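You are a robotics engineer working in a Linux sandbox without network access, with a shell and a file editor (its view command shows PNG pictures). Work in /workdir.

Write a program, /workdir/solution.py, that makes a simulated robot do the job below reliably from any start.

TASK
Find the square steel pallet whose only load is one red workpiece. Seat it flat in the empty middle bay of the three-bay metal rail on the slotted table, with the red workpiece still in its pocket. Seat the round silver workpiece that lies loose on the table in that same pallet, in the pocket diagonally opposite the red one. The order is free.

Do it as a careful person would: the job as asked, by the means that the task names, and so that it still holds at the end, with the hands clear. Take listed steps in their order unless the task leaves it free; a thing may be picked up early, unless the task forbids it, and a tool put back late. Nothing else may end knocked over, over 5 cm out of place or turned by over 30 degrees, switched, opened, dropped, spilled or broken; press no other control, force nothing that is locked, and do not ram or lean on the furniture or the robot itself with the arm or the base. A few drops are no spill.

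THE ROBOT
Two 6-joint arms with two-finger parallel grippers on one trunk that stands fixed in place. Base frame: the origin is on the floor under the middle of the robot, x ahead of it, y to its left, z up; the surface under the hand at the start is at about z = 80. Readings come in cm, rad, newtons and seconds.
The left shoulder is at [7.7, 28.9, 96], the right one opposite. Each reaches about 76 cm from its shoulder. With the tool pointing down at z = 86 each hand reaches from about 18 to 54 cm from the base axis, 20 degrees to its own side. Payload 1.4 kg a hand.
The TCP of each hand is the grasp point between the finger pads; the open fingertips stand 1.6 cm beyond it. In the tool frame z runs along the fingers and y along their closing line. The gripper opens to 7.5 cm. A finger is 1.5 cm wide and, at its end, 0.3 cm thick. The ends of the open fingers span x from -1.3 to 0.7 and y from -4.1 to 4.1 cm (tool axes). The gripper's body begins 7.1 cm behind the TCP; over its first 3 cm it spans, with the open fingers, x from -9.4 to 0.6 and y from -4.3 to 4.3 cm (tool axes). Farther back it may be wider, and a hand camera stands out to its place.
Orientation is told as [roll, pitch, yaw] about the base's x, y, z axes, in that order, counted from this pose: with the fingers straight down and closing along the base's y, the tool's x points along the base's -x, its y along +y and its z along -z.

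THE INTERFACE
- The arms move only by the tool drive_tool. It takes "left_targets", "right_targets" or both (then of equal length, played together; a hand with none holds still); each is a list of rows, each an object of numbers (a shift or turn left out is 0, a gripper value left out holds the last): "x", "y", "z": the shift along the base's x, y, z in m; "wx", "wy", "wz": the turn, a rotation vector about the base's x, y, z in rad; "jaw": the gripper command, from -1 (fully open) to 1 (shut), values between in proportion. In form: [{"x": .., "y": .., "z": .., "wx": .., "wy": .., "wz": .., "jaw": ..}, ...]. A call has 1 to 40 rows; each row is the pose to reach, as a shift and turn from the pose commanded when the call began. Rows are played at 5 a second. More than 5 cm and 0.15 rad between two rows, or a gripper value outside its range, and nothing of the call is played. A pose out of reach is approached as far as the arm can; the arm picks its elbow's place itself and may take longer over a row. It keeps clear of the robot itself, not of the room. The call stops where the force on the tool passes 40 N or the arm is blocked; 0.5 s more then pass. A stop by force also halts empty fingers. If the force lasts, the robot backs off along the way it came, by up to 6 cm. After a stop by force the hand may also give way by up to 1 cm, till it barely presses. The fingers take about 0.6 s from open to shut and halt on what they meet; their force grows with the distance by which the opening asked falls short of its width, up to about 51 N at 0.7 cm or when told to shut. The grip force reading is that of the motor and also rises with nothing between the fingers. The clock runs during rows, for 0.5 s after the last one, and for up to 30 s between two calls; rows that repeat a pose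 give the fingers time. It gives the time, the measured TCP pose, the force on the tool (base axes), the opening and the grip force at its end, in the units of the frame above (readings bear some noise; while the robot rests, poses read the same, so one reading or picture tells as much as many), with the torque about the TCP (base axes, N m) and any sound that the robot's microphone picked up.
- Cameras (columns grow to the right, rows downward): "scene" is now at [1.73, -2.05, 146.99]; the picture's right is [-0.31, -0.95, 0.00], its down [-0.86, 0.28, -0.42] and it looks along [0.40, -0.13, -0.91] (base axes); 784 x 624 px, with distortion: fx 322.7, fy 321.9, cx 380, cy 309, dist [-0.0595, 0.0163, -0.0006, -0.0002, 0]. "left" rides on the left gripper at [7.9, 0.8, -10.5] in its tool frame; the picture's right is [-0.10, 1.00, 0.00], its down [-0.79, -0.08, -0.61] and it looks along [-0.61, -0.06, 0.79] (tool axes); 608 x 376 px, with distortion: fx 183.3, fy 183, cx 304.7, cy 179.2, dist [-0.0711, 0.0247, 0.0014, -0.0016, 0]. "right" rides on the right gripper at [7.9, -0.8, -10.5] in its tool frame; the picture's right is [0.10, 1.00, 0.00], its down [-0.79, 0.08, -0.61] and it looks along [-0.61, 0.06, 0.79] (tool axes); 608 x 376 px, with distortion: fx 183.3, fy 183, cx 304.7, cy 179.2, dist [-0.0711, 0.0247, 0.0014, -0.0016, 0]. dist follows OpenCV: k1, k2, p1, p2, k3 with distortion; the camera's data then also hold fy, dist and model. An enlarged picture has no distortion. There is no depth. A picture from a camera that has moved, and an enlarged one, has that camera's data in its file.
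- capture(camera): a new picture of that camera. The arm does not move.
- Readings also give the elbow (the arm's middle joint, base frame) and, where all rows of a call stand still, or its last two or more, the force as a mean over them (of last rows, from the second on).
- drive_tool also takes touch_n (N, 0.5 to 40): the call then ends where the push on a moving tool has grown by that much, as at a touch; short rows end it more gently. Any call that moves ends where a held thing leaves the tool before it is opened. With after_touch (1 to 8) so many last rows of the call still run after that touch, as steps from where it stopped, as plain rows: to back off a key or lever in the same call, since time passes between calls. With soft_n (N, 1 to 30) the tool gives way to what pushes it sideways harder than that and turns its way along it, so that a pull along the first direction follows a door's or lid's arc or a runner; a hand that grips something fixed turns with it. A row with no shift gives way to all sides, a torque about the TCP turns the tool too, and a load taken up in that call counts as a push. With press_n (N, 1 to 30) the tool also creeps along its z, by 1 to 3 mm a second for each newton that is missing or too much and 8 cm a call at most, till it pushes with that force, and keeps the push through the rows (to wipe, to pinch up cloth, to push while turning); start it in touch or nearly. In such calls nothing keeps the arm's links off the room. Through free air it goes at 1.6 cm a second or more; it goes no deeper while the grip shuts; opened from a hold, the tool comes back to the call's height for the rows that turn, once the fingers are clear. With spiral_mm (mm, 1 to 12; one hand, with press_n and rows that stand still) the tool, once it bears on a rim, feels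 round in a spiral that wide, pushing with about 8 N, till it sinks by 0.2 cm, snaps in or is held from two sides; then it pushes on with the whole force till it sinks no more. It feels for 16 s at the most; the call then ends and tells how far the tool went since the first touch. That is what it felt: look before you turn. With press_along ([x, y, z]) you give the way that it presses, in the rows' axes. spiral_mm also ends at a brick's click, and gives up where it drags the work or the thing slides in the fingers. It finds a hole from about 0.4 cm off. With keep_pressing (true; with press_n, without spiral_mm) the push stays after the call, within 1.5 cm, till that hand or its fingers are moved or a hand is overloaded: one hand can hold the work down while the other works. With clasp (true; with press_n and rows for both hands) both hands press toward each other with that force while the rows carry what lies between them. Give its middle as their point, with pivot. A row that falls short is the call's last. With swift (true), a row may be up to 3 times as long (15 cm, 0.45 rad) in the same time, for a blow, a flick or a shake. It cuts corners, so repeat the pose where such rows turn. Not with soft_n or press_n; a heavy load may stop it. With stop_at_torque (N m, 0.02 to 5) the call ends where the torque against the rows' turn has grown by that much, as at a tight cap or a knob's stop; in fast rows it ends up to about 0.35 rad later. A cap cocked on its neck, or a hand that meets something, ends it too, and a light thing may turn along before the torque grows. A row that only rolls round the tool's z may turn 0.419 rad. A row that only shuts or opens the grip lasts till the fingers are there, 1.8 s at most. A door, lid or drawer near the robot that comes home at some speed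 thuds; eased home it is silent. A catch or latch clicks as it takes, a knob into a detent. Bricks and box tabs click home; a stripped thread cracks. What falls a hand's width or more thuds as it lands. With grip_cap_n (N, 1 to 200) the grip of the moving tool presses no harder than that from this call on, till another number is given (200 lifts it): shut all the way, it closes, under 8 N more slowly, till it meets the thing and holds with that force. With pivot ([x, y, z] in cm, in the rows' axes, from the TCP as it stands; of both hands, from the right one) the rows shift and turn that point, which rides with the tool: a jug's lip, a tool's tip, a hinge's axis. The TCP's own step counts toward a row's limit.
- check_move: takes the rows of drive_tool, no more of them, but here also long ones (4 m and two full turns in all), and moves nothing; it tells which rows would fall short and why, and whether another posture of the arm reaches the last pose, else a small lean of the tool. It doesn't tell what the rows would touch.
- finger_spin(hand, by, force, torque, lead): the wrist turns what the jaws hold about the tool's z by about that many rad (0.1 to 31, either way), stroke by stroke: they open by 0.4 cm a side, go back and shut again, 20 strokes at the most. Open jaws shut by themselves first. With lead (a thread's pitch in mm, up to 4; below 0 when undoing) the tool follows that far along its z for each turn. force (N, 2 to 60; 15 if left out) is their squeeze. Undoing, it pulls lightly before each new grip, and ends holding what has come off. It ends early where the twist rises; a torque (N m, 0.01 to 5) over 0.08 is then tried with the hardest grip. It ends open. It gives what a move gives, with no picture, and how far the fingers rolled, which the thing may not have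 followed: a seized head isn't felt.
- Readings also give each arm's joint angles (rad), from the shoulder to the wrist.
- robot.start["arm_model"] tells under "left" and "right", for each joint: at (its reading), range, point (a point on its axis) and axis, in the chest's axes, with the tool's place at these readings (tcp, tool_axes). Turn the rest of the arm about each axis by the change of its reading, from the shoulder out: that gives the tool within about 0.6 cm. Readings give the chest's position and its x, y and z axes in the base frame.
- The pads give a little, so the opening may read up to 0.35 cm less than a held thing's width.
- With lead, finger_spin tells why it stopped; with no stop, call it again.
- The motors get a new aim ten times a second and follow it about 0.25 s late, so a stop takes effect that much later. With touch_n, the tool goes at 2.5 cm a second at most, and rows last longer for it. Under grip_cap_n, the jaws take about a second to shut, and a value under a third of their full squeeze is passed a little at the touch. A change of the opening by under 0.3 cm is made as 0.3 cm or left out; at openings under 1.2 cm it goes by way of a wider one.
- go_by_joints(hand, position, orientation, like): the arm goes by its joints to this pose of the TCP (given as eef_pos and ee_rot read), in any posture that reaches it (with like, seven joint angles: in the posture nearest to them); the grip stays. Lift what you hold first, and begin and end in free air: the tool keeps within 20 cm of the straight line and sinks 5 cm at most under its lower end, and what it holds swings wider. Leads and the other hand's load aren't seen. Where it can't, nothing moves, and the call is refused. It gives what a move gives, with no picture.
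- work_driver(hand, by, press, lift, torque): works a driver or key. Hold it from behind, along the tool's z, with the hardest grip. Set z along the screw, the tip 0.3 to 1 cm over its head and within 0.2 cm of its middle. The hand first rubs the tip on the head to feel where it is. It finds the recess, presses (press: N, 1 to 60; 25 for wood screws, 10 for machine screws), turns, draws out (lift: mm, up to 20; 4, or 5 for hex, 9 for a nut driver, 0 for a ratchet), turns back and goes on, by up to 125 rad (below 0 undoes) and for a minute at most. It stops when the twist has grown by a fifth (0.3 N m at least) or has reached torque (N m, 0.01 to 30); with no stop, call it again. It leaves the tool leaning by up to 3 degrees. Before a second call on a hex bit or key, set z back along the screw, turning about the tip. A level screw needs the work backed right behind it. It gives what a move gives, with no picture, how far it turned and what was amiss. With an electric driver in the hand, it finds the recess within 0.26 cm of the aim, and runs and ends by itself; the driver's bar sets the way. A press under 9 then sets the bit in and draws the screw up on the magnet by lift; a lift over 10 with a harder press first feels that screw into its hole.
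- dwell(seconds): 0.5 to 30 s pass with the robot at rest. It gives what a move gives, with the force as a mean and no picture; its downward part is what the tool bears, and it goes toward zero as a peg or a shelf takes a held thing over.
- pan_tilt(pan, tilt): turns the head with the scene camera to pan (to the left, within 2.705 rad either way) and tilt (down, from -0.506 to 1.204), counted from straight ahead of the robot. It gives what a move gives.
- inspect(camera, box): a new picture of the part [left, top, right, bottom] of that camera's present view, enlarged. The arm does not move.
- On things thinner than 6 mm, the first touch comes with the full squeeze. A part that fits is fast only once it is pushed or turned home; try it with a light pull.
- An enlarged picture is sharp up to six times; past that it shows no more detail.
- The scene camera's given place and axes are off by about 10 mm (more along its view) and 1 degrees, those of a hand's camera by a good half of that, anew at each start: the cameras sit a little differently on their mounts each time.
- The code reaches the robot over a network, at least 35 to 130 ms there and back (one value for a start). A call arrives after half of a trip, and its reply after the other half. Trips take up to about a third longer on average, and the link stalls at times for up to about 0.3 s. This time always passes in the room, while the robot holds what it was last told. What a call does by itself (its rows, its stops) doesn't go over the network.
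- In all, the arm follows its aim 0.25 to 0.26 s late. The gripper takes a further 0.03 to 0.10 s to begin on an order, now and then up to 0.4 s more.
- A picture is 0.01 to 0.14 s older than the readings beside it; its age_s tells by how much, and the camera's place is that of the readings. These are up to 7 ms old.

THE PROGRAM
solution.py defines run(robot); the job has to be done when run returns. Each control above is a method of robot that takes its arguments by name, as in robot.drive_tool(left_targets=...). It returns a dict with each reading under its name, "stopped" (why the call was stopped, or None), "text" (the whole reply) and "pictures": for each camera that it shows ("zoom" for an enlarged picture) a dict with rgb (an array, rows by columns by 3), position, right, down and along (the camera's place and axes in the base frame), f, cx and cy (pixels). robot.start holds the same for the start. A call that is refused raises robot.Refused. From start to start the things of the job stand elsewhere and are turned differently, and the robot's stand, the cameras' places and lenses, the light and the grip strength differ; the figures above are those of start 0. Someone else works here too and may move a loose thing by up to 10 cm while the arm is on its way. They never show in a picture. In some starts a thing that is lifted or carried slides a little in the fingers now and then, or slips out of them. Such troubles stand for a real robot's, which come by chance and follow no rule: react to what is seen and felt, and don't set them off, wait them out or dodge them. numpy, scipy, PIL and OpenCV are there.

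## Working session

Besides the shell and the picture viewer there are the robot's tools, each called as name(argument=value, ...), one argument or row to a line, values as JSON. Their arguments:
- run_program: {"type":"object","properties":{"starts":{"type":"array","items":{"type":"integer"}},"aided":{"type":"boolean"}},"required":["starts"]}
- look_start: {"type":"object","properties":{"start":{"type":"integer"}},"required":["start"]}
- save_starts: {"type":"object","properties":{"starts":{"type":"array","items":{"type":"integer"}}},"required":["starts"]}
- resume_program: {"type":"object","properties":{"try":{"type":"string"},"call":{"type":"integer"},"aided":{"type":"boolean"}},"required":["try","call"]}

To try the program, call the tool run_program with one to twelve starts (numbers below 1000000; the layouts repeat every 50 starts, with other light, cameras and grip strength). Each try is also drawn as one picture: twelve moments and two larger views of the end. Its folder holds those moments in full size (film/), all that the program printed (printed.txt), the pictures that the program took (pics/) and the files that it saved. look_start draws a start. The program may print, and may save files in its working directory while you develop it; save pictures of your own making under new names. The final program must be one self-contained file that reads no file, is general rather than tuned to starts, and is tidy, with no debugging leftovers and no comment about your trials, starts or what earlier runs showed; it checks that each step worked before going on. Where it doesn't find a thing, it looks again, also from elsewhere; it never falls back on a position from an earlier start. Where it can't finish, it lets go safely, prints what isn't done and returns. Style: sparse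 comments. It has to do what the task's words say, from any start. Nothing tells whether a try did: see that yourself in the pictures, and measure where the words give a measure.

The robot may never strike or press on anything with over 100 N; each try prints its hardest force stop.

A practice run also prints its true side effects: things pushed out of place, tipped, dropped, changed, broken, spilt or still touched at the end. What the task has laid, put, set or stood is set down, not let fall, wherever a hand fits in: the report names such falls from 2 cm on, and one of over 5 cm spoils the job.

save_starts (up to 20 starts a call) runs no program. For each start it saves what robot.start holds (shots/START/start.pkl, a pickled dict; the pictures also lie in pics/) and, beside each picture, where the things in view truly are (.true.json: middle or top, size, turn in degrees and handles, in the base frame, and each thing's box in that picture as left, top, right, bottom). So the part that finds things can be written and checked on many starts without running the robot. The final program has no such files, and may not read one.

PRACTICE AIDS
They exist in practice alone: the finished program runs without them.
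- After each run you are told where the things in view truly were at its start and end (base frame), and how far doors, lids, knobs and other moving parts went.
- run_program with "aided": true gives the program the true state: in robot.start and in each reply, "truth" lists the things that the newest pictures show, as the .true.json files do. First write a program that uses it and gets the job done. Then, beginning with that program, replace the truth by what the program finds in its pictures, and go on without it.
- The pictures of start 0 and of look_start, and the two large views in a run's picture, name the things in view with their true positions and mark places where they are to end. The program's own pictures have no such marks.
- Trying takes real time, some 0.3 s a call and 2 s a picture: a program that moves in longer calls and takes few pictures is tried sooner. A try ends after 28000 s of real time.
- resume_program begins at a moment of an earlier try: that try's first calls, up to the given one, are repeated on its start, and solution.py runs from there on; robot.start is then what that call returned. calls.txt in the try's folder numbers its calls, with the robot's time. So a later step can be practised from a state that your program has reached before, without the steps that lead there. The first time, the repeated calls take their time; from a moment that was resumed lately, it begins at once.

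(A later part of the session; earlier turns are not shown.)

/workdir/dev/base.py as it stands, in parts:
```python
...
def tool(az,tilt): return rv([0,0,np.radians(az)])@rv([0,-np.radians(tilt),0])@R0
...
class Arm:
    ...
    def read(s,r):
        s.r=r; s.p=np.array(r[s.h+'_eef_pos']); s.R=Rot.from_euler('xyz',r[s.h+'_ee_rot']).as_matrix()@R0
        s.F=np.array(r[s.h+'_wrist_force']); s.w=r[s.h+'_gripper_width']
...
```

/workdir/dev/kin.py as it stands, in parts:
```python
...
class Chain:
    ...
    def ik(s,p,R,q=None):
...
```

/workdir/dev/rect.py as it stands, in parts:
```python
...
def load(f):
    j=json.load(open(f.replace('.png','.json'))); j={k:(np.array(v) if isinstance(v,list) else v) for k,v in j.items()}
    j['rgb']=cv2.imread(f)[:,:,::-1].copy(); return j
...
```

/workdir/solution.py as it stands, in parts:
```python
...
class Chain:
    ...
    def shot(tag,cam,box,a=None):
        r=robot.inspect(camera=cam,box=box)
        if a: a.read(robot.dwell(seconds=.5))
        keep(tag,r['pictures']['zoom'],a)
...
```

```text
truly, parts that move: near arm right jaw slides from -4 (shut) to 17 (open) mm: -0 at the start, -0 to -0 on the way, -0 at the end; near arm wrist turns from -60 (shut) to 70 (open) degrees: 2 at the start, 2 to 2 on the way, 2 at the end; near arm left jaw slides from -4 (shut) to 17 (open) mm: -0 at the start, -0 to -0 on the way, -0 at the end; near arm forearm turns from -30 (shut) to 60 (open) degrees: 48 at the start, 48 to 48 on the way, 48 at the end; red air valve turns from 0 (shut) to 90 (open) degrees: 0 at the start, 0 to 0 on the way, 0 at the end; near arm upper link turns from -12 (shut) to 40 (open) degrees: 0 at the start, 0 to 0 on the way, 0 at the end; near arm turret turns from -110 (shut) to 12 (open)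 degrees: 0 at the start, 0 to 0 on the way, 0 at the end
left t 4.7 cmd [ 27.  33. 102.] err [-0.2  -0.02 -0.13] [ 0.4 -0.2  0.2] F [-2.1 -1.1 -1.6] w 7.51 0.1 
right t 6.4 cmd [ 27. -33. 102.] err [ 0.11  0.05 -0.41] [-0.3  0.3 -0.2] F [2.6 1.3 0.8] w 7.51 0.0 
tilt 36
right t 10.9 cmd [46.4 -6.2 96. ] err [-0.46 -0.39  0.13] [-0.2  0.4 -0.7] F [-7.6 -3.1 -2.5] w 7.51 0.1 
right t 12.1 cmd [54.4 -6.2 92. ] err [-0.16 -0.05  0.38] [ 0.1 -0.2 -0.4] F [-9.7 -3.1 -1.5] w 7.51 0.0 
right t 14.0 cmd [54.4 -6.2 89. ] err [0.02 0.07 0.8 ] [ 0.3 -0.6 -0.4] F [3.9 3.  2.1] w 7.51 0.2 
right t 15.9 cmd [54.4 -6.2 86.8] err [0.06 0.14 0.63] [ 0.3 -0.5 -0.4] F [3.5 1.6 1.7] w 7.51 0.1 
right t 18.6 cmd [54.5  7.9 86.8] err [-0.12 -0.49 -0.07] [-0.3  0.5  0.2] F [-4.1 -3.4 -0.4] w 7.51 0.1 
right t 20.6 cmd [54.5  7.9 90. ] err [-0.17 -0.37 -0.37] [-0.3  0.7  0.3] F [-3.5 -3.  -0.2] w 7.51 0.1 
right t 23.3 cmd [54.4 -6.2 89. ] err [0.16 0.1  0.21] [ 0.4 -0.9 -0.4] F [-0.5 -0.1 -0.1] w 7.51 0.0 
right t 25.4 cmd [54.4 -6.2 93. ] err [-0.22 -0.15 -0.74] [-0.6  0.8 -0.3] F [-5.9 -2.8 -2.5] w 7.51 0.1 
right t 27.4 cmd [33.9 -9.1 93. ] err [0.37 0.14 0.13] [-0.1 -0.1  0.3] F [5.5 2.2 1.1] w 7.51 0.0 
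right t 28.1 cmd [33.9 -9.1 90. ] err [0.19 0.07 0.5 ] [ 0.1 -0.4  0.2] F [3.6 2.3 2.7] w 7.51 0.0 
right t 30.2 cmd [33.9 -9.1 86.5] err [0.06 0.1  0.48] [ 0.2 -0.3  0.3] F [ 0.4 -0.3  2.4] w 7.51 0.0 
right t 32.8 cmd [33.9 -9.1 96. ] err [-0.08 -0.04 -0.64] [-0.4  0.6  0.3] F [-1.8 -2.9 -4.7] w 7.51 0.1

start 38: the program ran to its end; ended at 33 s after 39 calls; force stops 0; side effects: none; picture: runs/006_start38/film.png
truly, at the start (base frame, cm): steel pallet three middle [60.0, -9.0, 81.0], turned -90.0 degrees; middle rail bay top [60.0, 3.4, 80.3], turned -90.0 degrees; silver workpiece middle [32.3, -1.8, 81.2], turned -110.0 degrees; front left pocket of pallet three top [57.3, -6.3, 80.6], turned -90.0 degrees; red workpiece middle [62.7, -11.7, 81.8], turned -90.0 degrees; steel pallet two middle [60.0, 15.8, 81.0], turned -90.0 degrees
truly, at the end (base frame, cm): steel pallet three middle [60.0, -9.0, 81.0], turned -90.0 degrees; middle rail bay top [60.0, 3.4, 80.3], turned -90.0 degrees; silver workpiece middle [32.3, -1.8, 81.2], turned -110.0 degrees; front left pocket of pallet three top [57.3, -6.3, 80.6], turned -90.0 degrees; red workpiece middle [62.7, -11.7, 81.8], turned -90.0 degrees; steel pallet two middle [60.0, 15.8, 81.0], turned -90.0 degrees; near arm right jaw middle [50.0, -56.9, 81.8], slid to -0.0 (shut -0.4, open 1.7); near arm wrist middle [53.7, -58.7, 86.6], turned to 2.0 degrees (shut -60.0, open 70.0); near arm left jaw middle [50.0, -60.5, 81.8], slid to -0.0 (shut -0.4, open 1.7); near arm forearm middle [60.8, -58.7, 95.0], turned to 48.0 degrees (shut -30.0, open 60.0); red air valve middle [46.5, -61.9, 75.1], turned to 0.0 degrees (shut 0.0, open 90.0)
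truly, parts that move: near arm right jaw slides from -4 (shut) to 17 (open) mm: -0 at the start, -0 to -0 on the way, -0 at the end; near arm wrist turns from -60 (shut) to 70 (open) degrees: 2 at the start, 2 to 2 on the way, 2 at the end; near arm left jaw slides from -4 (shut) to 17 (open) mm: -0 at the start, -0 to -0 on the way, -0 at the end; near arm forearm turns from -30 (shut) to 60 (open) degrees: 48 at the start, 48 to 48 on the way, 48 at the end; red air valve turns from 0 (shut) to 90 (open) degrees: 0 at the start, 0 to 0 on the way, 0 at the end
left t 4.6 cmd [ 27.  33. 102.] err [-0.16  0.17 -0.18] [0.6 0.2 0.2] F [ 0.2 -1.1 -0.7] w 7.51 0.2 
right t 6.6 cmd [ 27. -33. 102.] err [ 0.18 -0.12 -0.13] [-0.5  0.3 -0.2] F [3.7 0.7 2.3] w 7.51 0.0 
tilt 46
left t 12.2 cmd [51.39 -8.39 96.  ] err [0.   0.35 0.35] [ 0.2 -0.   0.8] F [ 1.5 -1.7  0.3] w 7.51 0.1 
left t 13.3 cmd [59.39 -8.39 92.  ] err [-0.9  -0.01  1.11] [-0.2 -0.7  0.6] F [-4.6  2.9  0.7] w 7.51 0.2 
left t 15.4 cmd [59.39 -8.39 89.  ] err [-1.04  0.13 -0.32] [0.8 0.7 0.6] F [ 8.4 -6.1 -1.5] w 7.51 0.0 
left t 17.2 cmd [59.39 -8.39 86.8 ] err [-1.09  0.17 -0.56] [0.9 0.8 0.5] F [ 5.6 -3.9  1.1] w 7.51 0.1 
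left t 19.9 cmd [59.39  4.01 86.8 ] err [-0.95 -0.   -0.25] [0.6 0.8 0.4] F [ 8.4 -3.3 -0.5] w 7.51 0.1 
left t 22.0 cmd [59.39  4.01 90.  ] err [-1.13  0.14 -0.85] [0.7 1.  0.5] F [-0.8  0.1 -2.7] w 7.51 0.1 
left t 24.7 cmd [59.39 -8.39 89.  ] err [-0.84  0.09  0.93] [-0.3 -0.7 -0.3] F [-12.4   9.5  -0.3] w 7.51 0.0 
left t 26.8 cmd [59.39 -8.39 93.  ] err [-0.78  0.07  1.16] [-0.8 -1.3 -0.2] F [-2.1  2.5  1.8] w 7.51 0.0 
left t 27.7 cmd [31.75 -1.25 93.  ] err [25.99 -6.73 -0.45] [-3.5 -3.3 -0.3] F [10.1 -7.9  1.3] w 7.51 0.1 
left t 28.5 cmd [31.75 -1.25 90.  ] err [25.95 -6.73 -0.51] [-3.4 -3.3 -0.3] F [13.6 -9.  -0.1] w 7.51 0.1 
left t 30.6 cmd [31.75 -1.25 86.5 ] err [26.1  -6.91  0.24] [-3.8 -3.9 -0.3] F [11.4 -7.3  0.8] w 7.51 0.1 
left t 33.1 cmd [31.75 -1.25 96.  ] err [26.06 -6.86 -1.23] [-4.4 -4.6 -0.4] F [-2.2  1.7  0.5] w 7.51 0.0

start 21: the program ran to its end; ended at 35 s after 39 calls; force stops 0; side effects: none; picture: runs/006_start21/film.png
truly, at the start (base frame, cm): steel pallet three middle [55.0, -4.0, 81.0], turned -90.0 degrees; middle rail bay top [55.0, 8.4, 80.3], turned -90.0 degrees; silver workpiece middle [37.4, 15.8, 81.2], turned 177.0 degrees; front left pocket of pallet three top [52.3, -1.3, 80.6], turned -90.0 degrees; near arm right jaw middle [45.0, -51.9, 81.8], slid to -0.0 (shut -0.4, open 1.7); near arm wrist middle [48.8, -53.7, 86.6], turned to 2.0 degrees (shut -60.0, open 70.0); near arm left jaw middle [45.0, -55.5, 81.8], slid to -0.0 (shut -0.4, open 1.7); near arm forearm middle [55.8, -53.7, 95.0], turned to 48.0 degrees (shut -30.0, open 60.0); red air valve middle [41.5, -56.8, 75.1], turned to 0.0 degrees (shut 0.0, open 90.0); steel pallet two middle [55.0, 20.8, 81.0], turned -90.0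 degrees; near arm upper link middle [61.5, -54.7, 95.7], turned to 0.0 degrees (shut -12.0, open 40.0); red workpiece middle [57.7, -6.7, 81.8], turned -90.0 degrees; near arm turret middle [62.6, -53.3, 87.1], turned to 0.0 degrees (shut -110.0, open 12.0)
truly, at the end (base frame, cm): steel pallet three middle [55.0, -4.0, 81.0], turned -90.0 degrees; middle rail bay top [55.0, 8.4, 80.3], turned -90.0 degrees; silver workpiece middle [37.4, 15.8, 81.2], turned 177.0 degrees; front left pocket of pallet three top [52.3, -1.3, 80.6], turned -90.0 degrees; steel pallet two middle [55.0, 20.8, 81.0], turned -90.0 degrees; near arm right jaw middle [45.0, -51.9, 81.8], slid to -0.0 (shut -0.4, open 1.7); near arm wrist middle [48.8, -53.7, 86.6], turned to 2.0 degrees (shut -60.0, open 70.0); red workpiece middle [57.7, -6.7, 81.8], turned -90.0 degrees; near arm left jaw middle [45.0, -55.5, 81.8], slid to -0.0 (shut -0.4, open 1.7); near arm forearm middle [55.8, -53.7, 95.0], turned to 48.0 degrees (shut -30.0, open 60.0); red air valve middle [41.5, -56.8, 75.1], turned to 0.0 degrees (shut 0.0, open 90.0); near arm upper link middle [61.5, -54.7, 95.7], turned to 0.0 degrees (shut -12.0, open 40.0); near arm turret middle [62.6, -53.3, 87.1], turned to 0.0 degrees (shut -110.0, open 12.0)
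truly, parts that move: near arm right jaw slides from -4 (shut) to 17 (open) mm: -0 at the start, -0 to -0 on the way, -0 at the end; near arm wrist turns from -60 (shut) to 70 (open) degrees: 2 at the start, 2 to 2 on the way, 2 at the end; near arm left jaw slides from -4 (shut) to 17 (open) mm: -0 at the start, -0 to -0 on the way, -0 at the end; near arm forearm turns from -30 (shut) to 60 (open) degrees: 48 at the start, 48 to 48 on the way, 48 at the end; red air valve turns from 0 (shut) to 90 (open) degrees: 0 at the start, 0 to 0 on the way, 0 at the end; near arm upper link turns from -12 (shut) to 40 (open) degrees: 0 at the start, 0 to 0 on the way, 0 at the end; near arm turret turns from -110 (shut) to 12 (open) degrees: 0 at the start, 0 to 0 on the way, 0 at the end
left t 4.4 cmd [ 27.  33. 102.] err [ 0.42 -0.02  0.02] [ 0.4 -0.1  0.2] F [ 2.  -0.2  0.9] w 7.49 0.1 
right t 5.8 cmd [ 27. -33. 102.] err [ 0.03 -0.03 -0.17] [0.4 0.6 0.2] F [ 1.  -0.5 -0.3] w 7.49 0.0 
tilt 30
left t 11.1 cmd [46.58 -3.58 96.  ] err [0.08 0.09 0.27] [-0.  -0.2  0.3] F [-8.2  6.1 -2.7] w 7.49 0.1 
left t 12.3 cmd [54.58 -3.58 92.  ] err [-1.32 -0.2   1.94] [-1.1 -1.6  0.3] F [-4.9  2.  -0.9] w 7.49 0.0 
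left t 14.3 cmd [54.58 -3.58 89.  ] err [-2.12  0.28 -0.74] [1.4 1.9 0.3] F [12.9 -8.9  0.4] w 7.49 0.2 
left t 16.4 cmd [54.58 -3.58 86.8 ] err [-1.78  0.12 -0.02] [0.7 1.  0.2] F [11.9 -8.9  0.9] w 7.49 0.2 
left t 19.3 cmd [54.58  8.82 86.8 ] err [-1.76  0.11  0.19] [0.5 1.  0.2] F [ 8.6 -3.9 -0.3] w 7.49 0.0 
left t 21.5 cmd [54.58  8.82 90.  ] err [-1.83  0.1  -0.32] [0.5 1.  0.2] F [-0.1  1.6 -1.6] w 7.49 0.1 
left t 24.3 cmd [54.58 -3.58 89.  ] err [-1.48 -0.13  1.06] [-0.4 -0.3 -0.4] F [-11.3   8.   -3.4] w 7.49 0.1 
left t 26.5 cmd [54.58 -3.58 93.  ] err [-1.75 -0.02  0.02] [-0.2  0.1 -0.4] F [-3.7  2.3 -0.2] w 7.49 0.1 
left t 29.0 cmd [36.98 16.22 93.  ] err [-1.44 -0.12  0.24] [0.1 0.1 0.1] F [ 3.9 -1.9  2.4] w 7.49 0.1 
left t 29.8 cmd [36.98 16.22 90.  ] err [-1.66 -0.01  0.59] [-0.1 -0.3  0.1] F [-0.5 -0.3  2.6] w 7.49 0.0 
left t 32.0 cmd [36.98 16.22 86.5 ] err [-1.67 -0.05  0.59] [-0.  -0.4  0.1] F [1.4 0.2 2.5] w 7.49 0.1 
left t 34.6 cmd [36.98 16.22 96.  ] err [-1.77  0.04 -0.39] [0.4 0.6 0.1] F [ 0.4  0.  -2.8] w 7.49 0.0
```

```bash
cd /workdir; ls runs/006_start0; python3 - <<'E'
import pickle,cv2,numpy as np
rows=[]
for s in (0,4,20):
    d=pickle.load(open(f'runs/006_start{s}/data.pkl','rb'))
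    ims=[cv2.resize(e['pic']['rgb'],(500,310),interpolation=cv2.INTER_AREA) for e in d['D'] if e['hand']]
    rows.append(np.hstack([ims[i] for i in (3,4,5)]))
    if s!=20: rows.append(np.hstack([ims[i] for i in (0,8,9)]))
cv2.imwrite('pics/m1.png',np.vstack(rows)[:,:,::-1])
E
cat dev/base.py > solution.py; sed -n '/^class Chain/,/^def tool/p' dev/kin.py | sed '$d' >> solution.py; cat >> solution.py <<'E'
import builtins
LOG=open('log.txt','w')
def print(*a): builtins.print(*a,file=LOG,flush=True)
def extra(r): return [l for l in r['text'].split('\n') if not l.startswith(('left_','right_','chest','head','time')) and 'joints allow' not in l]
def run(robot):
    s=robot.start
    a=Arm(robot,'left'); C=Chain(s['arm_model']['left'],np.array(s['chest position']))
    Arm(robot,'right').go([27,-33,102])
    def go(*x,**k):
        r=a.go(*x,**k); print('    q',r['left_joint angles'],'ik',C.ik(a.cp,a.cR)[0].round(3),extra(r))
    R=tool(-45,46)
    go([51.39,-8.39,96],R)
    for dx in (6,7,8,9,10,12):
        print(dx,robot.check_move(left_targets=[dict(x=dx/100,z=-.04)])['text'],C.ik(a.cp+[dx,0,-4],R)[0].round(2))
    go([59.39,-8.39,92])
    go([59.39,-8.39,89])
    go([59.39,-8.39,93])
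    go([31.75,-1.25,93],tool(-45,40))
    go([31.75,-1.25,96],tool(-45,40))
E
```

```text
calls.txt
data.pkl
film
film.png
pics
printed.txt
solution.py
```

run_program(
  starts=[38],
)

```text
start 38: the program ran to its end; ended at 11 s after 13 calls; force stops 0; side effects: none; picture: runs/007_start38/film.png
truly, at the start (base frame, cm): steel pallet three middle [60.0, -9.0, 81.0], turned -90.0 degrees; middle rail bay top [60.0, 3.4, 80.3], turned -90.0 degrees; silver workpiece middle [32.3, -1.8, 81.2], turned -110.0 degrees; front left pocket of pallet three top [57.3, -6.3, 80.6], turned -90.0 degrees; red workpiece middle [62.7, -11.7, 81.8], turned -90.0 degrees; steel pallet two middle [60.0, 15.8, 81.0], turned -90.0 degrees
truly, at the end (base frame, cm): steel pallet three middle [60.0, -9.0, 81.0], turned -90.0 degrees; middle rail bay top [60.0, 3.4, 80.3], turned -90.0 degrees; silver workpiece middle [32.3, -1.8, 81.2], turned -110.0 degrees; front left pocket of pallet three top [57.3, -6.3, 80.6], turned -90.0 degrees; red workpiece middle [62.7, -11.7, 81.8], turned -90.0 degrees; steel pallet two middle [60.0, 15.8, 81.0], turned -90.0 degrees; near arm right jaw middle [50.0, -56.9, 81.8], slid to -0.0 (shut -0.4, open 1.7); near arm wrist middle [53.7, -58.7, 86.6], turned to 2.0 degrees (shut -60.0, open 70.0); near arm left jaw middle [50.0, -60.5, 81.8], slid to -0.0 (shut -0.4, open 1.7); near arm forearm middle [60.8, -58.7, 95.0], turned to 48.0 degrees (shut -30.0, open 60.0); red air valve middle [46.5, -61.9, 75.1], turned to 0.0 degrees (shut 0.0, open 90.0)
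truly, parts that move: near arm right jaw slides from -4 (shut) to 17 (open) mm: -0 at the start, -0 to -0 on the way, -0 at the end; near arm wrist turns from -60 (shut) to 70 (open) degrees: 2 at the start, 2 to 2 on the way, 2 at the end; near arm left jaw slides from -4 (shut) to 17 (open) mm: -0 at the start, -0 to -0 on the way, -0 at the end; near arm forearm turns from -30 (shut) to 60 (open) degrees: 48 at the start, 48 to 48 on the way, 48 at the end; red air valve turns from 0 (shut) to 90 (open) degrees: 0 at the start, 0 to 0 on the way, 0 at the end
```

```bash
cd /workdir; cat runs/007_start38/log.txt
```

```text
right t 2.0 cmd [ 27. -33. 102.] err [ 0.23 -0.1  -0.11] [-0.6 -0.  -0.2] F [3.3 0.1 1.8] w 7.51 0.0 
left t 4.7 cmd [51.39 -8.39 96.  ] err [-0.19  0.14  0.31] [ 0.1 -0.1  0.1] F [ 2.6 -2.7  1.5] w 7.51 0.0 
    q [0.689, 0.742, 0.0, 1.04, 0.559, 1.506, -0.068] ik [ 0.688  0.752  1.035  0.554  1.5   -0.068] []
6 every row is in reach [ 0.62  1.06  0.64  0.65  1.45 -0.12]
7 every row is in reach [ 0.61  1.16  0.43  0.75  1.44 -0.12]
8 left hand would fall short: row 1 (row 1: the arm is stretched; short by 0.9 cm and 0.0 rad; no clear posture reaches the last pose from here; it does with the tool turned by [-0.035, -0.227, 0.14] rad about the base axes) [ 0.6   1.26  0.24  0.83  1.44 -0.13]
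9 left hand would fall short: row 1 (row 1: the arm is stretched; short by 2.2 cm and 0.0 rad; no clear posture reaches the last pose from here; it does with the tool turned by [-0.192, -0.192, 0.0] rad about the base axes) [ 0.59  1.33  0.12  0.87  1.43 -0.13]
10 left hand would fall short: row 1 (row 1: the arm is stretched; short by 3.4 cm and 0.0 rad; no clear posture reaches the last pose from here; it does with the tool turned by [-0.087, -0.436, 0.262] rad about the base axes) [ 0.58  1.38  0.03  0.91  1.42 -0.14]
12 left hand would fall short: row 1 (row 1: the arm is stretched; short by 5.7 cm and 0.0 rad; no clear posture reaches the last pose from here; it does with the tool turned by [-0.087, -0.436, 0.262] rad about the base axes) [ 0.56  1.39  0.03  0.88  1.41 -0.15]
left t 6.3 cmd [59.39 -8.39 92.  ] err [-0.83 -0.07  0.74] [-0.2 -0.5  0.3] F [ 4.5 -3.  -0.9] w 7.51 0.1 
    q [0.609, 1.203, 0.0, 0.326, 0.808, 1.45, -0.12] ik [ 0.598  1.263  0.24   0.831  1.437 -0.129] ['left hand out of reach, approached as far as the arm can: row 3 (row 3: the arm is stretched; short by 1.0 cm and 0.0 rad)']
left t 7.1 cmd [59.39 -8.39 89.  ] err [-1.16  0.08 -0.96] [0.9 1.  0.3] F [10.1 -6.9  0.2] w 7.51 0.1 
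    q [0.611, 1.134, 0.0, 0.634, 0.6, 1.452, -0.12] ik [ 0.598  1.213  0.452  0.682  1.437 -0.131] []
left t 8.1 cmd [59.39 -8.39 93.  ] err [-0.87 -0.02  1.22] [-0.9 -1.4  0.3] F [-3.9  2.2  0.6] w 7.51 0.0 
    q [0.609, 1.169, 0.0, 0.344, 0.805, 1.45, -0.12] ik [ 0.599  1.246  0.24   0.84   1.438 -0.129] ['left hand out of reach, approached as far as the arm can: row 2 (row 2: the arm is stretched; short by 0.5 cm and 0.0 rad)']
left t 10.7 cmd [31.75 -1.25 93.  ] err [-0.75 -0.02 -0.16] [-0.1 -0.1 -0.3] F [ 4.3 -4.  -0.9] w 7.51 0.2 
    q [0.92, 0.082, 0.0, 2.061, 0.302, 1.655, 0.099] ik [0.903 0.097 2.037 0.313 1.646 0.09 ] []
left t 11.5 cmd [31.75 -1.25 96.  ] err [-0.96  0.29 -0.65] [ 0.6  0.4 -0.3] F [ 0.6  1.6 -2.4] w 7.51 0.1 
    q [0.92, 0.051, 0.0, 1.986, 0.424, 1.653, 0.098] ik [0.903 0.067 1.947 0.434 1.646 0.09 ] []
```

View /workdir/pics/m1.png

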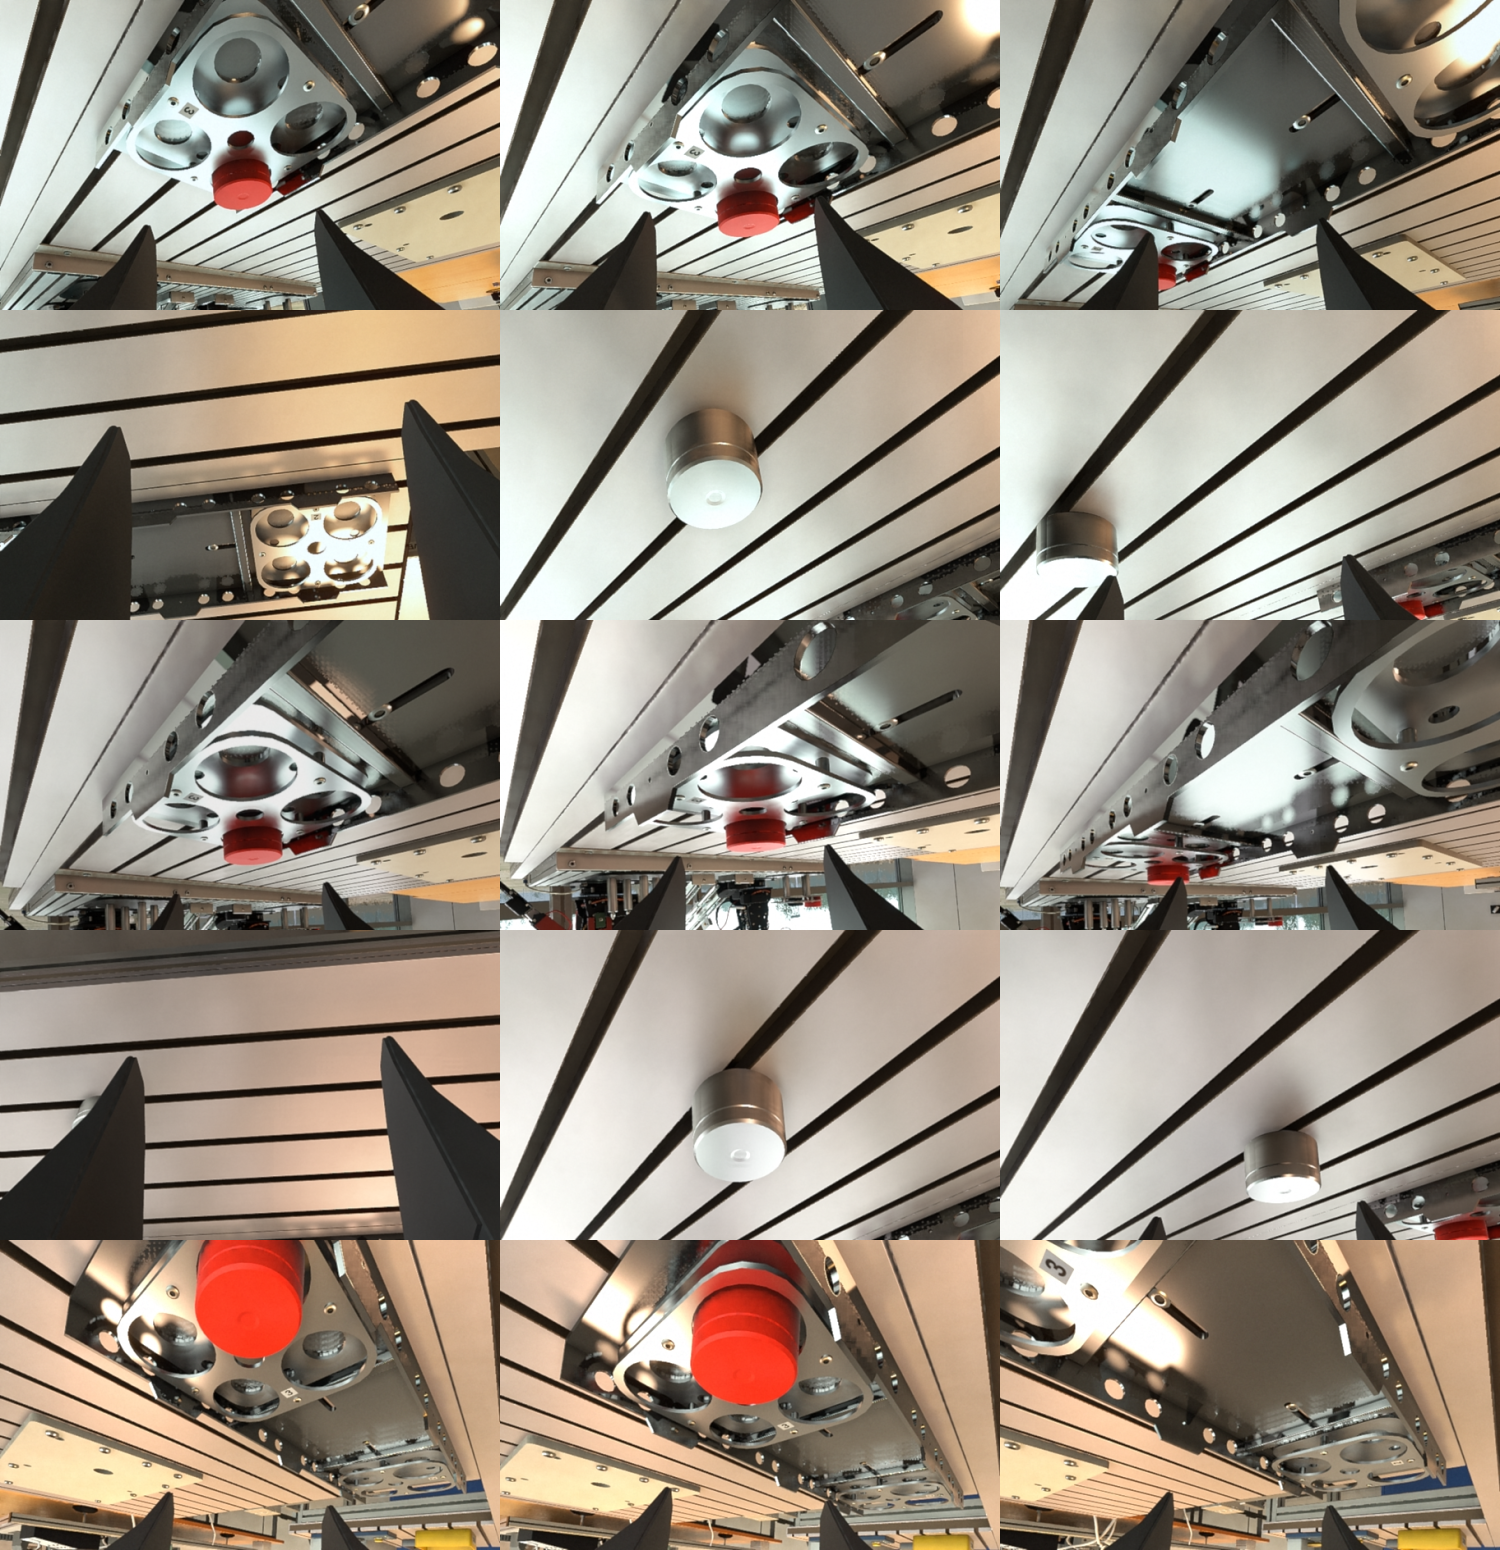

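```bash
cd /workdir/dev; cat > p_geom.py <<'E'
import cv2
import numpy as np
from scipy.spatial.transform import Rotation

TABLE = 80.0
UP = np.array([0.0, 0.0, 1.0])
RNG = np.random.default_rng(0)


# ---------------------------------------------------------------- poses (cm, rad)

def turn(w):
    return Rotation.from_rotvec(w).as_matrix()


def turn_of(R):
    return Rotation.from_matrix(R).as_rotvec()


def pose(p=(0, 0, 0), R=None):
    X = np.eye(4)
    X[:3, 3] = p
    if R is not None:
        X[:3, :3] = R
    return X


def level(p, yaw=0.0):
    return pose(p, turn(UP * yaw))


def inv(X):
    return pose(-X[:3, :3].T @ X[:3, 3], X[:3, :3].T)


def put(X, P):
    return np.asarray(P, float) @ X[:3, :3].T + X[:3, 3]


def nudge(X, d):
    """X shifted by d[:3] and turned about its own origin by d[3:]."""
    return pose(X[:3, 3] + d[:3], turn(d[3:]) @ X[:3, :3])


def gap(A, B):
    """The nudge that takes B to A."""
    return np.r_[A[:3, 3] - B[:3, 3], turn_of(A[:3, :3] @ B[:3, :3].T)]


def yaw_of(X):
    return np.arctan2(X[1, 0], X[0, 0])


def lean_of(X):
    return np.arccos(np.clip(X[2, 2], -1, 1))


def norm(v):
    return float(np.linalg.norm(v))


E
cat > p_model.py <<'E'
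# ---------------------------------------------------------------- edge models
# A model maps the eye's place, in the thing's frame, to rows of [point, step along the edge].

PITCH, POCKET_R, PLATE_Z, POCKET_Z = 2.69, 2.13, 1.4, 0.3
PIECE_R, PIECE_H = 2.0, 2.5
BAY, RAIL_END, WALL_IN, WALL_OUT, WALL_Z, TAB_Z, FLOOR_Z, DIVIDER_Z = 12.4, 18.6, 5.6, 5.8, 2.0, 2.7, 0.3, 0.8
POCKETS = PITCH * np.array([[1, 1], [-1, 1], [-1, -1], [1, -1]])  # the first holds the red workpiece
STEP = 0.25


def line(*corners):
    rows = []
    for a, b in zip(np.array(corners[:-1], float), np.array(corners[1:], float)):
        n = max(1, round(norm(b - a) / STEP))
        rows.append(np.c_[a + np.outer((np.arange(n) + 0.5) / n, b - a), np.tile((b - a) / n, (n, 1))])
    return np.vstack(rows)


def arc(centre, r, start=0.0, span=2 * np.pi, axes=(0, 1)):
    n = max(8, round(r * span / STEP))
    a = start + (np.arange(n) + 0.5) * span / n
    rows = np.tile(np.r_[centre, 0.0, 0.0, 0.0], (n, 1))
    i, j = axes
    rows[:, i] += r * np.cos(a)
    rows[:, j] += r * np.sin(a)
    rows[:, 3 + i], rows[:, 3 + j] = -r * span / n * np.sin(a), r * span / n * np.cos(a)
    return rows


def facing(E, eye, side=1):
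    """The part of a level, anticlockwise outline whose outer (1) or inner (-1) wall faces the eye."""
    d = eye - E[:, :3]
    return E[side * (d[:, 0] * E[:, 4] - d[:, 1] * E[:, 3]) > 0]


def at_height(P, eye, z):
    """Where the sight lines from P to the eye pass the height z."""
    rise = np.maximum(eye[2] - P[:, 2], 1e-3)
    return P[:, :2] + (eye[:2] - P[:, :2]) * np.clip((z - P[:, 2]) / rise, 0, 1)[:, None]


def behind_piece(P, eye, centre, top, r=PIECE_R + 0.2):
    a, b = P[:, :2], at_height(P, eye, top)
    d = b - a
    t = np.clip(((centre - a) * d).sum(1) / ((d * d).sum(1) + 1e-9), 0, 1)
    return (np.linalg.norm(a + t[:, None] * d - centre, axis=1) < r) & (P[:, 2] < top)


def rounded_square(z):
    side = np.vstack([line([5.2, -2.7, z], [5.2, 2.7, z]), arc([2.7, 2.7, z], 2.5, 0, np.pi / 2)])
    return np.vstack([(side.reshape(-1, 3) @ turn(UP * k * np.pi / 2).T).reshape(-1, 6) for k in range(4)])


PLATE_RIMS = np.vstack([rounded_square(PLATE_Z), arc([0, 0, PLATE_Z], 0.78)]
                       + [arc([*c, PLATE_Z], POCKET_R) for c in POCKETS[1:]]
                       + [arc([*c, PLATE_Z + 0.02], 0.27) for c in 4.48 * np.array([[1, 0], [0, 1], [-1, 0], [0, -1]])])
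PLATE_UNDER = rounded_square(PLATE_Z - 0.2)
POCKET_UNDER = np.vstack([arc([*c, PLATE_Z - 0.2], POCKET_R) for c in POCKETS[1:]])
POCKET_HOLES = [arc([*c, POCKET_Z], 1.08) for c in POCKETS]


def pocket_hole(k, eye):
    E = POCKET_HOLES[k]
    return E[np.linalg.norm(at_height(E, eye, PLATE_Z) - POCKETS[k], axis=1) < POCKET_R - 0.1]


def pallet_edges(eye):
    E = np.vstack([PLATE_RIMS, facing(PLATE_UNDER, eye), facing(POCKET_UNDER, eye, -1)]
                  + [pocket_hole(k, eye) for k in (1, 2, 3)])
    return E[~behind_piece(E, eye, POCKETS[0], POCKET_Z + PIECE_H)]


def pallet_hides(P, eye):
    hidden = behind_piece(P, eye, POCKETS[0], POCKET_Z + PIECE_H)
    for z in (0.1, PLATE_Z):
        hidden |= (P[:, 2] < z) & (np.abs(at_height(P, eye, z)).max(1) < 5.3)
    return hidden


WALL_Y = np.r_[-RAIL_END, np.add.outer([-BAY, 0, BAY], [-1.9, -1.4, 1.4, 1.9]).ravel(), RAIL_END]
WALL_TOP = np.r_[WALL_Z, [WALL_Z, TAB_Z, TAB_Z, WALL_Z] * 3, WALL_Z]


def wall(x):
    return line(*np.c_[np.full(len(WALL_Y), x), WALL_Y, WALL_TOP])


def wall_face(x, foot):
    holes = [arc([x, y, 1.15], 0.5, axes=(1, 2)) for y in np.add.outer([-BAY, 0, BAY], [-4.27, -2.1, 2.1, 4.27]).ravel()]
    return np.vstack(holes + [line([x, y, foot], [x, y, WALL_Z]) for y in (-RAIL_END, RAIL_END)])


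RAIL_TOPS = np.vstack([wall(x) for x in (-WALL_OUT, -WALL_IN, WALL_IN, WALL_OUT)]
                      + [line([-WALL_IN, y, DIVIDER_Z], [WALL_IN, y, DIVIDER_Z]) for y in (-6.55, -5.85, 5.85, 6.55)]
                      + [line([-WALL_IN, y, FLOOR_Z], [WALL_IN, y, FLOOR_Z]) for y in (-RAIL_END, RAIL_END)]
                      + [line([x, s * 3.1, FLOOR_Z], [x, s * 5.6, FLOOR_Z]) for x in (-0.28, 0.28) for s in (-1, 1)])
RAIL_SIDES = {s: np.vstack([wall_face(s * WALL_OUT, 0), line([s * WALL_OUT, -RAIL_END, 0], [s * WALL_OUT, RAIL_END, 0])])
              for s in (-1, 1)}
RAIL_INSIDES = {s: wall_face(s * WALL_IN, FLOOR_Z) for s in (-1, 1)}


def rail_hides(P, eye):
    hidden = np.zeros(len(P), bool)
    for s in (-1, 1):
        with np.errstate(divide='ignore', invalid='ignore'):
            t = (s * WALL_OUT - P[:, 0]) / (eye[0] - P[:, 0])
            y, z = (P[:, 1:3] + (eye[1:] - P[:, 1:3]) * t[:, None]).T
        hidden |= (s * P[:, 0] < WALL_IN - 0.01) & (t > 0) & (t < 1) & (z < np.interp(y, WALL_Y, WALL_TOP + 0.15, -9, -9))
    return hidden


def rail_edges(eye):
    E = np.vstack([RAIL_TOPS] + [RAIL_SIDES[s] if s * eye[0] > WALL_IN else RAIL_INSIDES[s] for s in (-1, 1)])
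    return E[~rail_hides(E, eye)]


PIECE_TOP = arc([0, 0, PIECE_H], PIECE_R - 0.11)
PIECE_RINGS = np.vstack([arc([0, 0, z], PIECE_R) for z in (0, 1.8, PIECE_H - 0.11)])


def piece_edges(eye):
    rows = [PIECE_TOP, facing(PIECE_RINGS, eye)]
    for side in (-1, 1):
        a = np.arctan2(eye[1], eye[0]) + side * np.arccos(PIECE_R / max(norm(eye[:2]), PIECE_R))
        c = PIECE_R * np.array([np.cos(a), np.sin(a)])
        rows.append(line([*c, 0], [*c, PIECE_H - 0.11]))
    return np.vstack(rows)


E
cat > p_shot.py <<'E'
# ---------------------------------------------------------------- pictures

class Shot:
    """An undistorted picture, and the fitting of edge models to it."""
    BINS = 12

    def __init__(self, picture):
        self.rgb = picture['rgb']
        self.f, self.centre = picture['f'], np.array([picture['cx'], picture['cy']])
        axes = np.c_[picture['right'], picture['down'], picture['along']]
        self.cam = pose(picture['position'], Rotation.from_matrix(axes).as_matrix())
        self.size = np.array(self.rgb.shape[1::-1])
        self.blind = np.zeros(self.rgb.shape[:2], np.uint8)
        tone = 60 * np.log(cv2.GaussianBlur(self.rgb.astype(np.float32), (0, 0), 0.9) + 40)
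        gx, gy = (cv2.Sobel(tone, cv2.CV_32F, *d) / 8 for d in ((1, 0), (0, 1)))
        self.tensor = np.dstack([(gx * gx).mean(2), (gx * gy).mean(2), (gy * gy).mean(2)])
        self.grain = max(0.8, 2.5 * np.sqrt(np.percentile(self.tensor[..., 0] + self.tensor[..., 2], 35)))
        self._distances = None

    def project(self, P):
        C = put(inv(self.cam), P)
        return self.centre + self.f * C[..., :2] / np.maximum(C[..., 2:], 0.1)

    def on_plane(self, uv, z):
        ray = self.cam[:3, :3] @ np.r_[(np.asarray(uv) - self.centre) / self.f, 1]
        return self.cam[:3, 3] + ray * (z - self.cam[2, 3]) / min(ray[2], -1e-3)

    def seen(self, model, X, hiders=()):
        """The model's edges that the picture can show, in the model's frame."""
        eye = self.cam[:3, 3]
        E = model(put(inv(X), eye))
        P = put(X, E[:, :3])
        uv = self.project(P)
        keep = (uv > 3).all(1) & (uv < self.size - 4).all(1) & ((P - eye) @ self.cam[:3, 2] > 2)
        keep[keep] = self.blind[uv[keep, 1].astype(int), uv[keep, 0].astype(int)] == 0
        for hides, H in hiders:
            keep &= ~hides(put(inv(H), P), put(inv(H), eye))
        return E[keep]

    def distances(self):
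        """For each edge direction, every pixel's distance from the nearest such edge."""
        if self._distances is None:
            a, b, c = np.moveaxis(self.tensor, 2, 0)
            angle, size = 0.5 * np.arctan2(2 * b, a - c), np.sqrt(a + c) * 40 / self.grain
            dx, dy = ((size * f(angle)).clip(-3e4, 3e4).astype(np.int16) for f in (np.cos, np.sin))
            edge = cv2.Canny(dx, dy, 40, 70, L2gradient=True) > 0
            maps = []
            for k in range(self.BINS):
                off = np.abs((angle - k * np.pi / self.BINS + np.pi / 2) % np.pi - np.pi / 2)
                maps.append(cv2.distanceTransform((~(edge & (off < 0.24))).astype(np.uint8), cv2.DIST_L2, 3))
            self._distances = np.minimum(np.array(maps), 200)
        return self._distances

    def match(self, E, poses, slack):
        """For each pose, the share of the edges E that lie within about slack pixels of a like edge."""
        D, scores = self.distances(), []
        for k in range(0, len(poses), 2000):
            X = (inv(self.cam) @ poses[k:k + 2000]).astype(np.float32)
            C = X[:, :3, :3] @ E[:, :3].T.astype(np.float32) + X[:, :3, 3:]
            T = X[:, :3, :3] @ E[:, 3:].T.astype(np.float32)
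            z = np.maximum(C[:, 2], 0.1)
            x, y = C[:, 0] / z, C[:, 1] / z
            normal = np.arctan2(T[:, 1] - y * T[:, 2], T[:, 0] - x * T[:, 2]) + np.pi / 2
            u, v = (np.rint(c + self.f * w).astype(int) for c, w in zip(self.centre, (x, y)))
            inside = (u >= 0) & (u < self.size[0]) & (v >= 0) & (v < self.size[1])
            d = D[np.rint(normal * self.BINS / np.pi).astype(int) % self.BINS, v * inside, u * inside]
            scores.append((inside / (1 + (d / slack) ** 2)).mean(1))
        return np.concatenate(scores)

    def probe(self, E, X, width):
        """Looks across each edge. Gives offset, weight and hit, and how a nudge of X moves the edge."""
        P = put(X, E[:, :3])
        uv = self.project(P)
        along = self.project(P + 0.01 * E[:, 3:] @ X[:3, :3].T) - uv
        length = np.linalg.norm(along, axis=1) + 1e-12
        n = np.c_[-along[:, 1], along[:, 0]] / length[:, None]
        t = np.arange(-np.ceil(2.5 * width + 1), np.ceil(2.5 * width + 1) + 1)
        grid = (uv[:, None] + t[:, None] * n[:, None]).astype(np.float32)
        a, b, c = np.moveaxis(cv2.remap(self.tensor, grid[..., 0], grid[..., 1], cv2.INTER_LINEAR), 2, 0)
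        across = np.maximum(a * n[:, :1] ** 2 + 2 * b * n[:, :1] * n[:, 1:] + c * n[:, 1:] ** 2, 0)
        size = np.sqrt(across)
        lo, mid, hi = size[:, :-2], size[:, 1:-1], size[:, 2:]
        peak = (mid > lo) & (mid >= hi)
        offset = t[1:-1] + np.where(peak, 0.5 * (hi - lo) / np.maximum(2 * mid - lo - hi, 1e-6), 0)
        clear = (across / (across + self.grain ** 2) * (across / (a + c + 0.1)) ** 5)[:, 1:-1]
        w = peak * clear * np.exp(-0.5 * (offset / width) ** 2)
        total, weight = w.sum(1), np.minimum(1, 100 * length / 3)
        C = put(inv(self.cam), P)
        push = (self.f / C[:, 2:] * np.c_[n, -(n * C[:, :2]).sum(1) / C[:, 2]]) @ self.cam[:3, :3].T
        return ((w * offset).sum(1) / (total + 1e-9), weight * total / (total + 0.3),
                (weight * w.max(1)).sum() / weight.sum(), np.c_[push, np.cross(P - X[:3, 3], push)])

    def refine(self, model, X, prior, spread, hiders=(), widths=(4, 3, 2, 2, 1.5, 1.5, 1, 1, 1, 1, 1, 1)):
        """The nearby pose that fits best, and the share of its edges that are found."""
        hit = 0.0
        for width in widths:
            E = self.seen(model, X, hiders)
            if len(E) < 20:
                return X, 0.0
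            offset, w, hit, J = self.probe(E, X, width)
            w = w / (2 * width ** 2)
            X = nudge(X, 1.3 * np.linalg.solve(J.T @ (J * w[:, None]) + np.diag(spread ** -2.0),
                                               J.T @ (w * offset) + gap(prior, X) / spread ** 2))
        return X, hit

    def fit(self, model, prior, spread, hiders=(), guesses=None, tries=1500):
        """Searches round the prior pose (or among the guesses), then refines the best finds."""
        spread = np.asarray(spread, float)
        E = self.seen(model, prior, hiders)
        if len(E) < 20:
            return prior, 0.0
        E = E[np.linspace(0, len(E) - 1, 160).astype(int)]
        poses = scatter(prior[None], spread, tries) if guesses is None else guesses
        scale = self.f / norm(prior[:3, 3] - self.cam[:3, 3])
        for slack, keep, shrink in ((0.3, 40, 0.3), (0.18, 15, 0.15), (0.1, 4, 0)):
            best = poses[np.argsort(-self.match(E, poses, max(1.5, slack * scale)))[:keep]]
            poses = scatter(best, np.minimum(spread, [1, 1, 1, 0.07, 0.07, 0.07]) * shrink, 1200 // keep)
        return max((self.refine(model, X, prior, spread, hiders) for X in [*best, prior]), key=lambda r: r[1])


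def scatter(poses, spread, count):
    """Each pose, followed by random nudges of it."""
    d = RNG.normal(size=(len(poses), count, 6)) * spread
    d[:, 0] = 0
    d, X = d.reshape(-1, 6), np.repeat(poses, count, 0)
    X[:, :3, :3] = turn(d[:, 3:]) @ X[:, :3, :3]
    X[:, :3, 3] += d[:, :3]
    return X


E
cat > dbg.py <<'E'
import pickle,glob,time
exec(open('/workdir/dev/p_geom.py').read()+open('/workdir/dev/p_model.py').read()+open('/workdir/dev/p_shot.py').read())
np.set_printoptions(precision=2,suppress=True,linewidth=170)
def draw(shot,items,k=2):
    im=cv2.resize(shot.rgb[:,:,::-1],None,fx=k,fy=k,interpolation=cv2.INTER_CUBIC)
    for (model,X,hid),col in zip(items,[(0,255,0),(255,128,0),(255,0,255),(0,255,255)]):
        E=shot.seen(model,X,hid)
        for u in shot.project(put(X,E[:,:3])):
            cv2.circle(im,tuple(int(round(((a+.5)*k-.5)*16)) for a in u),14,col,-1,cv2.LINE_AA,4)
    return im
def truth(T):
    p=T['steel pallet three']; red=np.array(T['red workpiece']['centre'])
    y=np.radians(p['yaw']); c=np.array(p['centre'])
    best=max(range(4),key=lambda k:(turn(UP*(y+k*np.pi/2))@[1,1,0])@(red-c))
    return level([*T['middle rail bay']['top'][:2],80]),level([c[0],c[1],80.3],y+best*np.pi/2),level([*T['silver workpiece']['centre'][:2],80])
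STARTS=[0, 1, 3, 4, 9, 16, 20, 25, 29, 30, 38, 21]
def data(s): return pickle.load(open(f'/workdir/runs/006_start{s}/data.pkl','rb'))
E
cat > t1.py <<'E'
exec(open('dbg.py').read())
ims=[]
for s in (0,20):
    d=data(s); rail,pal,sil=truth(d['T'])
    e=[e for e in d['D'] if e['tag']=='rail'][0]; sh=Shot(e['pic']); t=time.time()
    X,h=sh.fit(rail_edges,rail,[1.2,1.2,1,.02,.02,.02],[(pallet_hides,pal)],tries=6000)
    sh.cam=rail@inv(X)@sh.cam
    Y,h2=sh.fit(pallet_edges,pal,[.3,.3,.02,.002,.002,.05],[(rail_hides,rail)])
    print(s,gap(X,rail),h,gap(Y,pal),h2,time.time()-t,sh.grain)
    ims.append(draw(sh,[(rail_edges,rail,[(pallet_hides,Y)]),(pallet_edges,Y,[(rail_hides,rail)])])[380:880,200:1400])
    e=[e for e in d['D'] if e['tag']=='pal'][1]; sh=Shot(e['pic']); t=time.time()
    X,h=sh.fit(pallet_edges,pal,[1,1,1,.05,.05,.05],[(rail_hides,rail)],tries=20000)
    sh.cam=pal@inv(X)@sh.cam
    Y,h2=sh.fit(rail_edges,rail,[.2,.2,.1,.01,.01,.02],[(pallet_hides,pal)])
    print(s,gap(X,pal),h,gap(Y,rail),h2,time.time()-t,sh.grain)
    ims.append(draw(sh,[(rail_edges,Y,[(pallet_hides,pal)]),(pallet_edges,pal,[(rail_hides,Y)])])[:620,:1200])
cv2.imwrite('../pics/m1.png',np.vstack([ims[0],ims[1],ims[3]]))
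E
python3 t1.py
```

```text
0 [ 1.32 -0.74 -1.24 -0.02 -0.01 -0.01] 0.6109687233286627 [-0.11 -0.02  0.01  0.   -0.    0.  ] 0.6494379861014608 0.48638010025024414 0.8
0 [-0.62  0.27  0.82 -0.06  0.01 -0.03] 0.558357959695986 [ 0.05  0.01  0.08 -0.    0.   -0.  ] 0.6228863696169523 0.461597204208374 0.8
20 [ 0.93 -0.93  0.99  0.   -0.   -0.02] 0.6121851282090541 [-0.11 -0.05  0.    0.   -0.    0.  ] 0.6462252249745444 0.425525426864624 0.8
20 [ 0.37 -0.78 -0.91 -0.03  0.02  0.02] 0.5849155499761728 [ 0.07  0.    0.12 -0.    0.   -0.01] 0.49886506806511655 0.40015077590942383 0.865471
```

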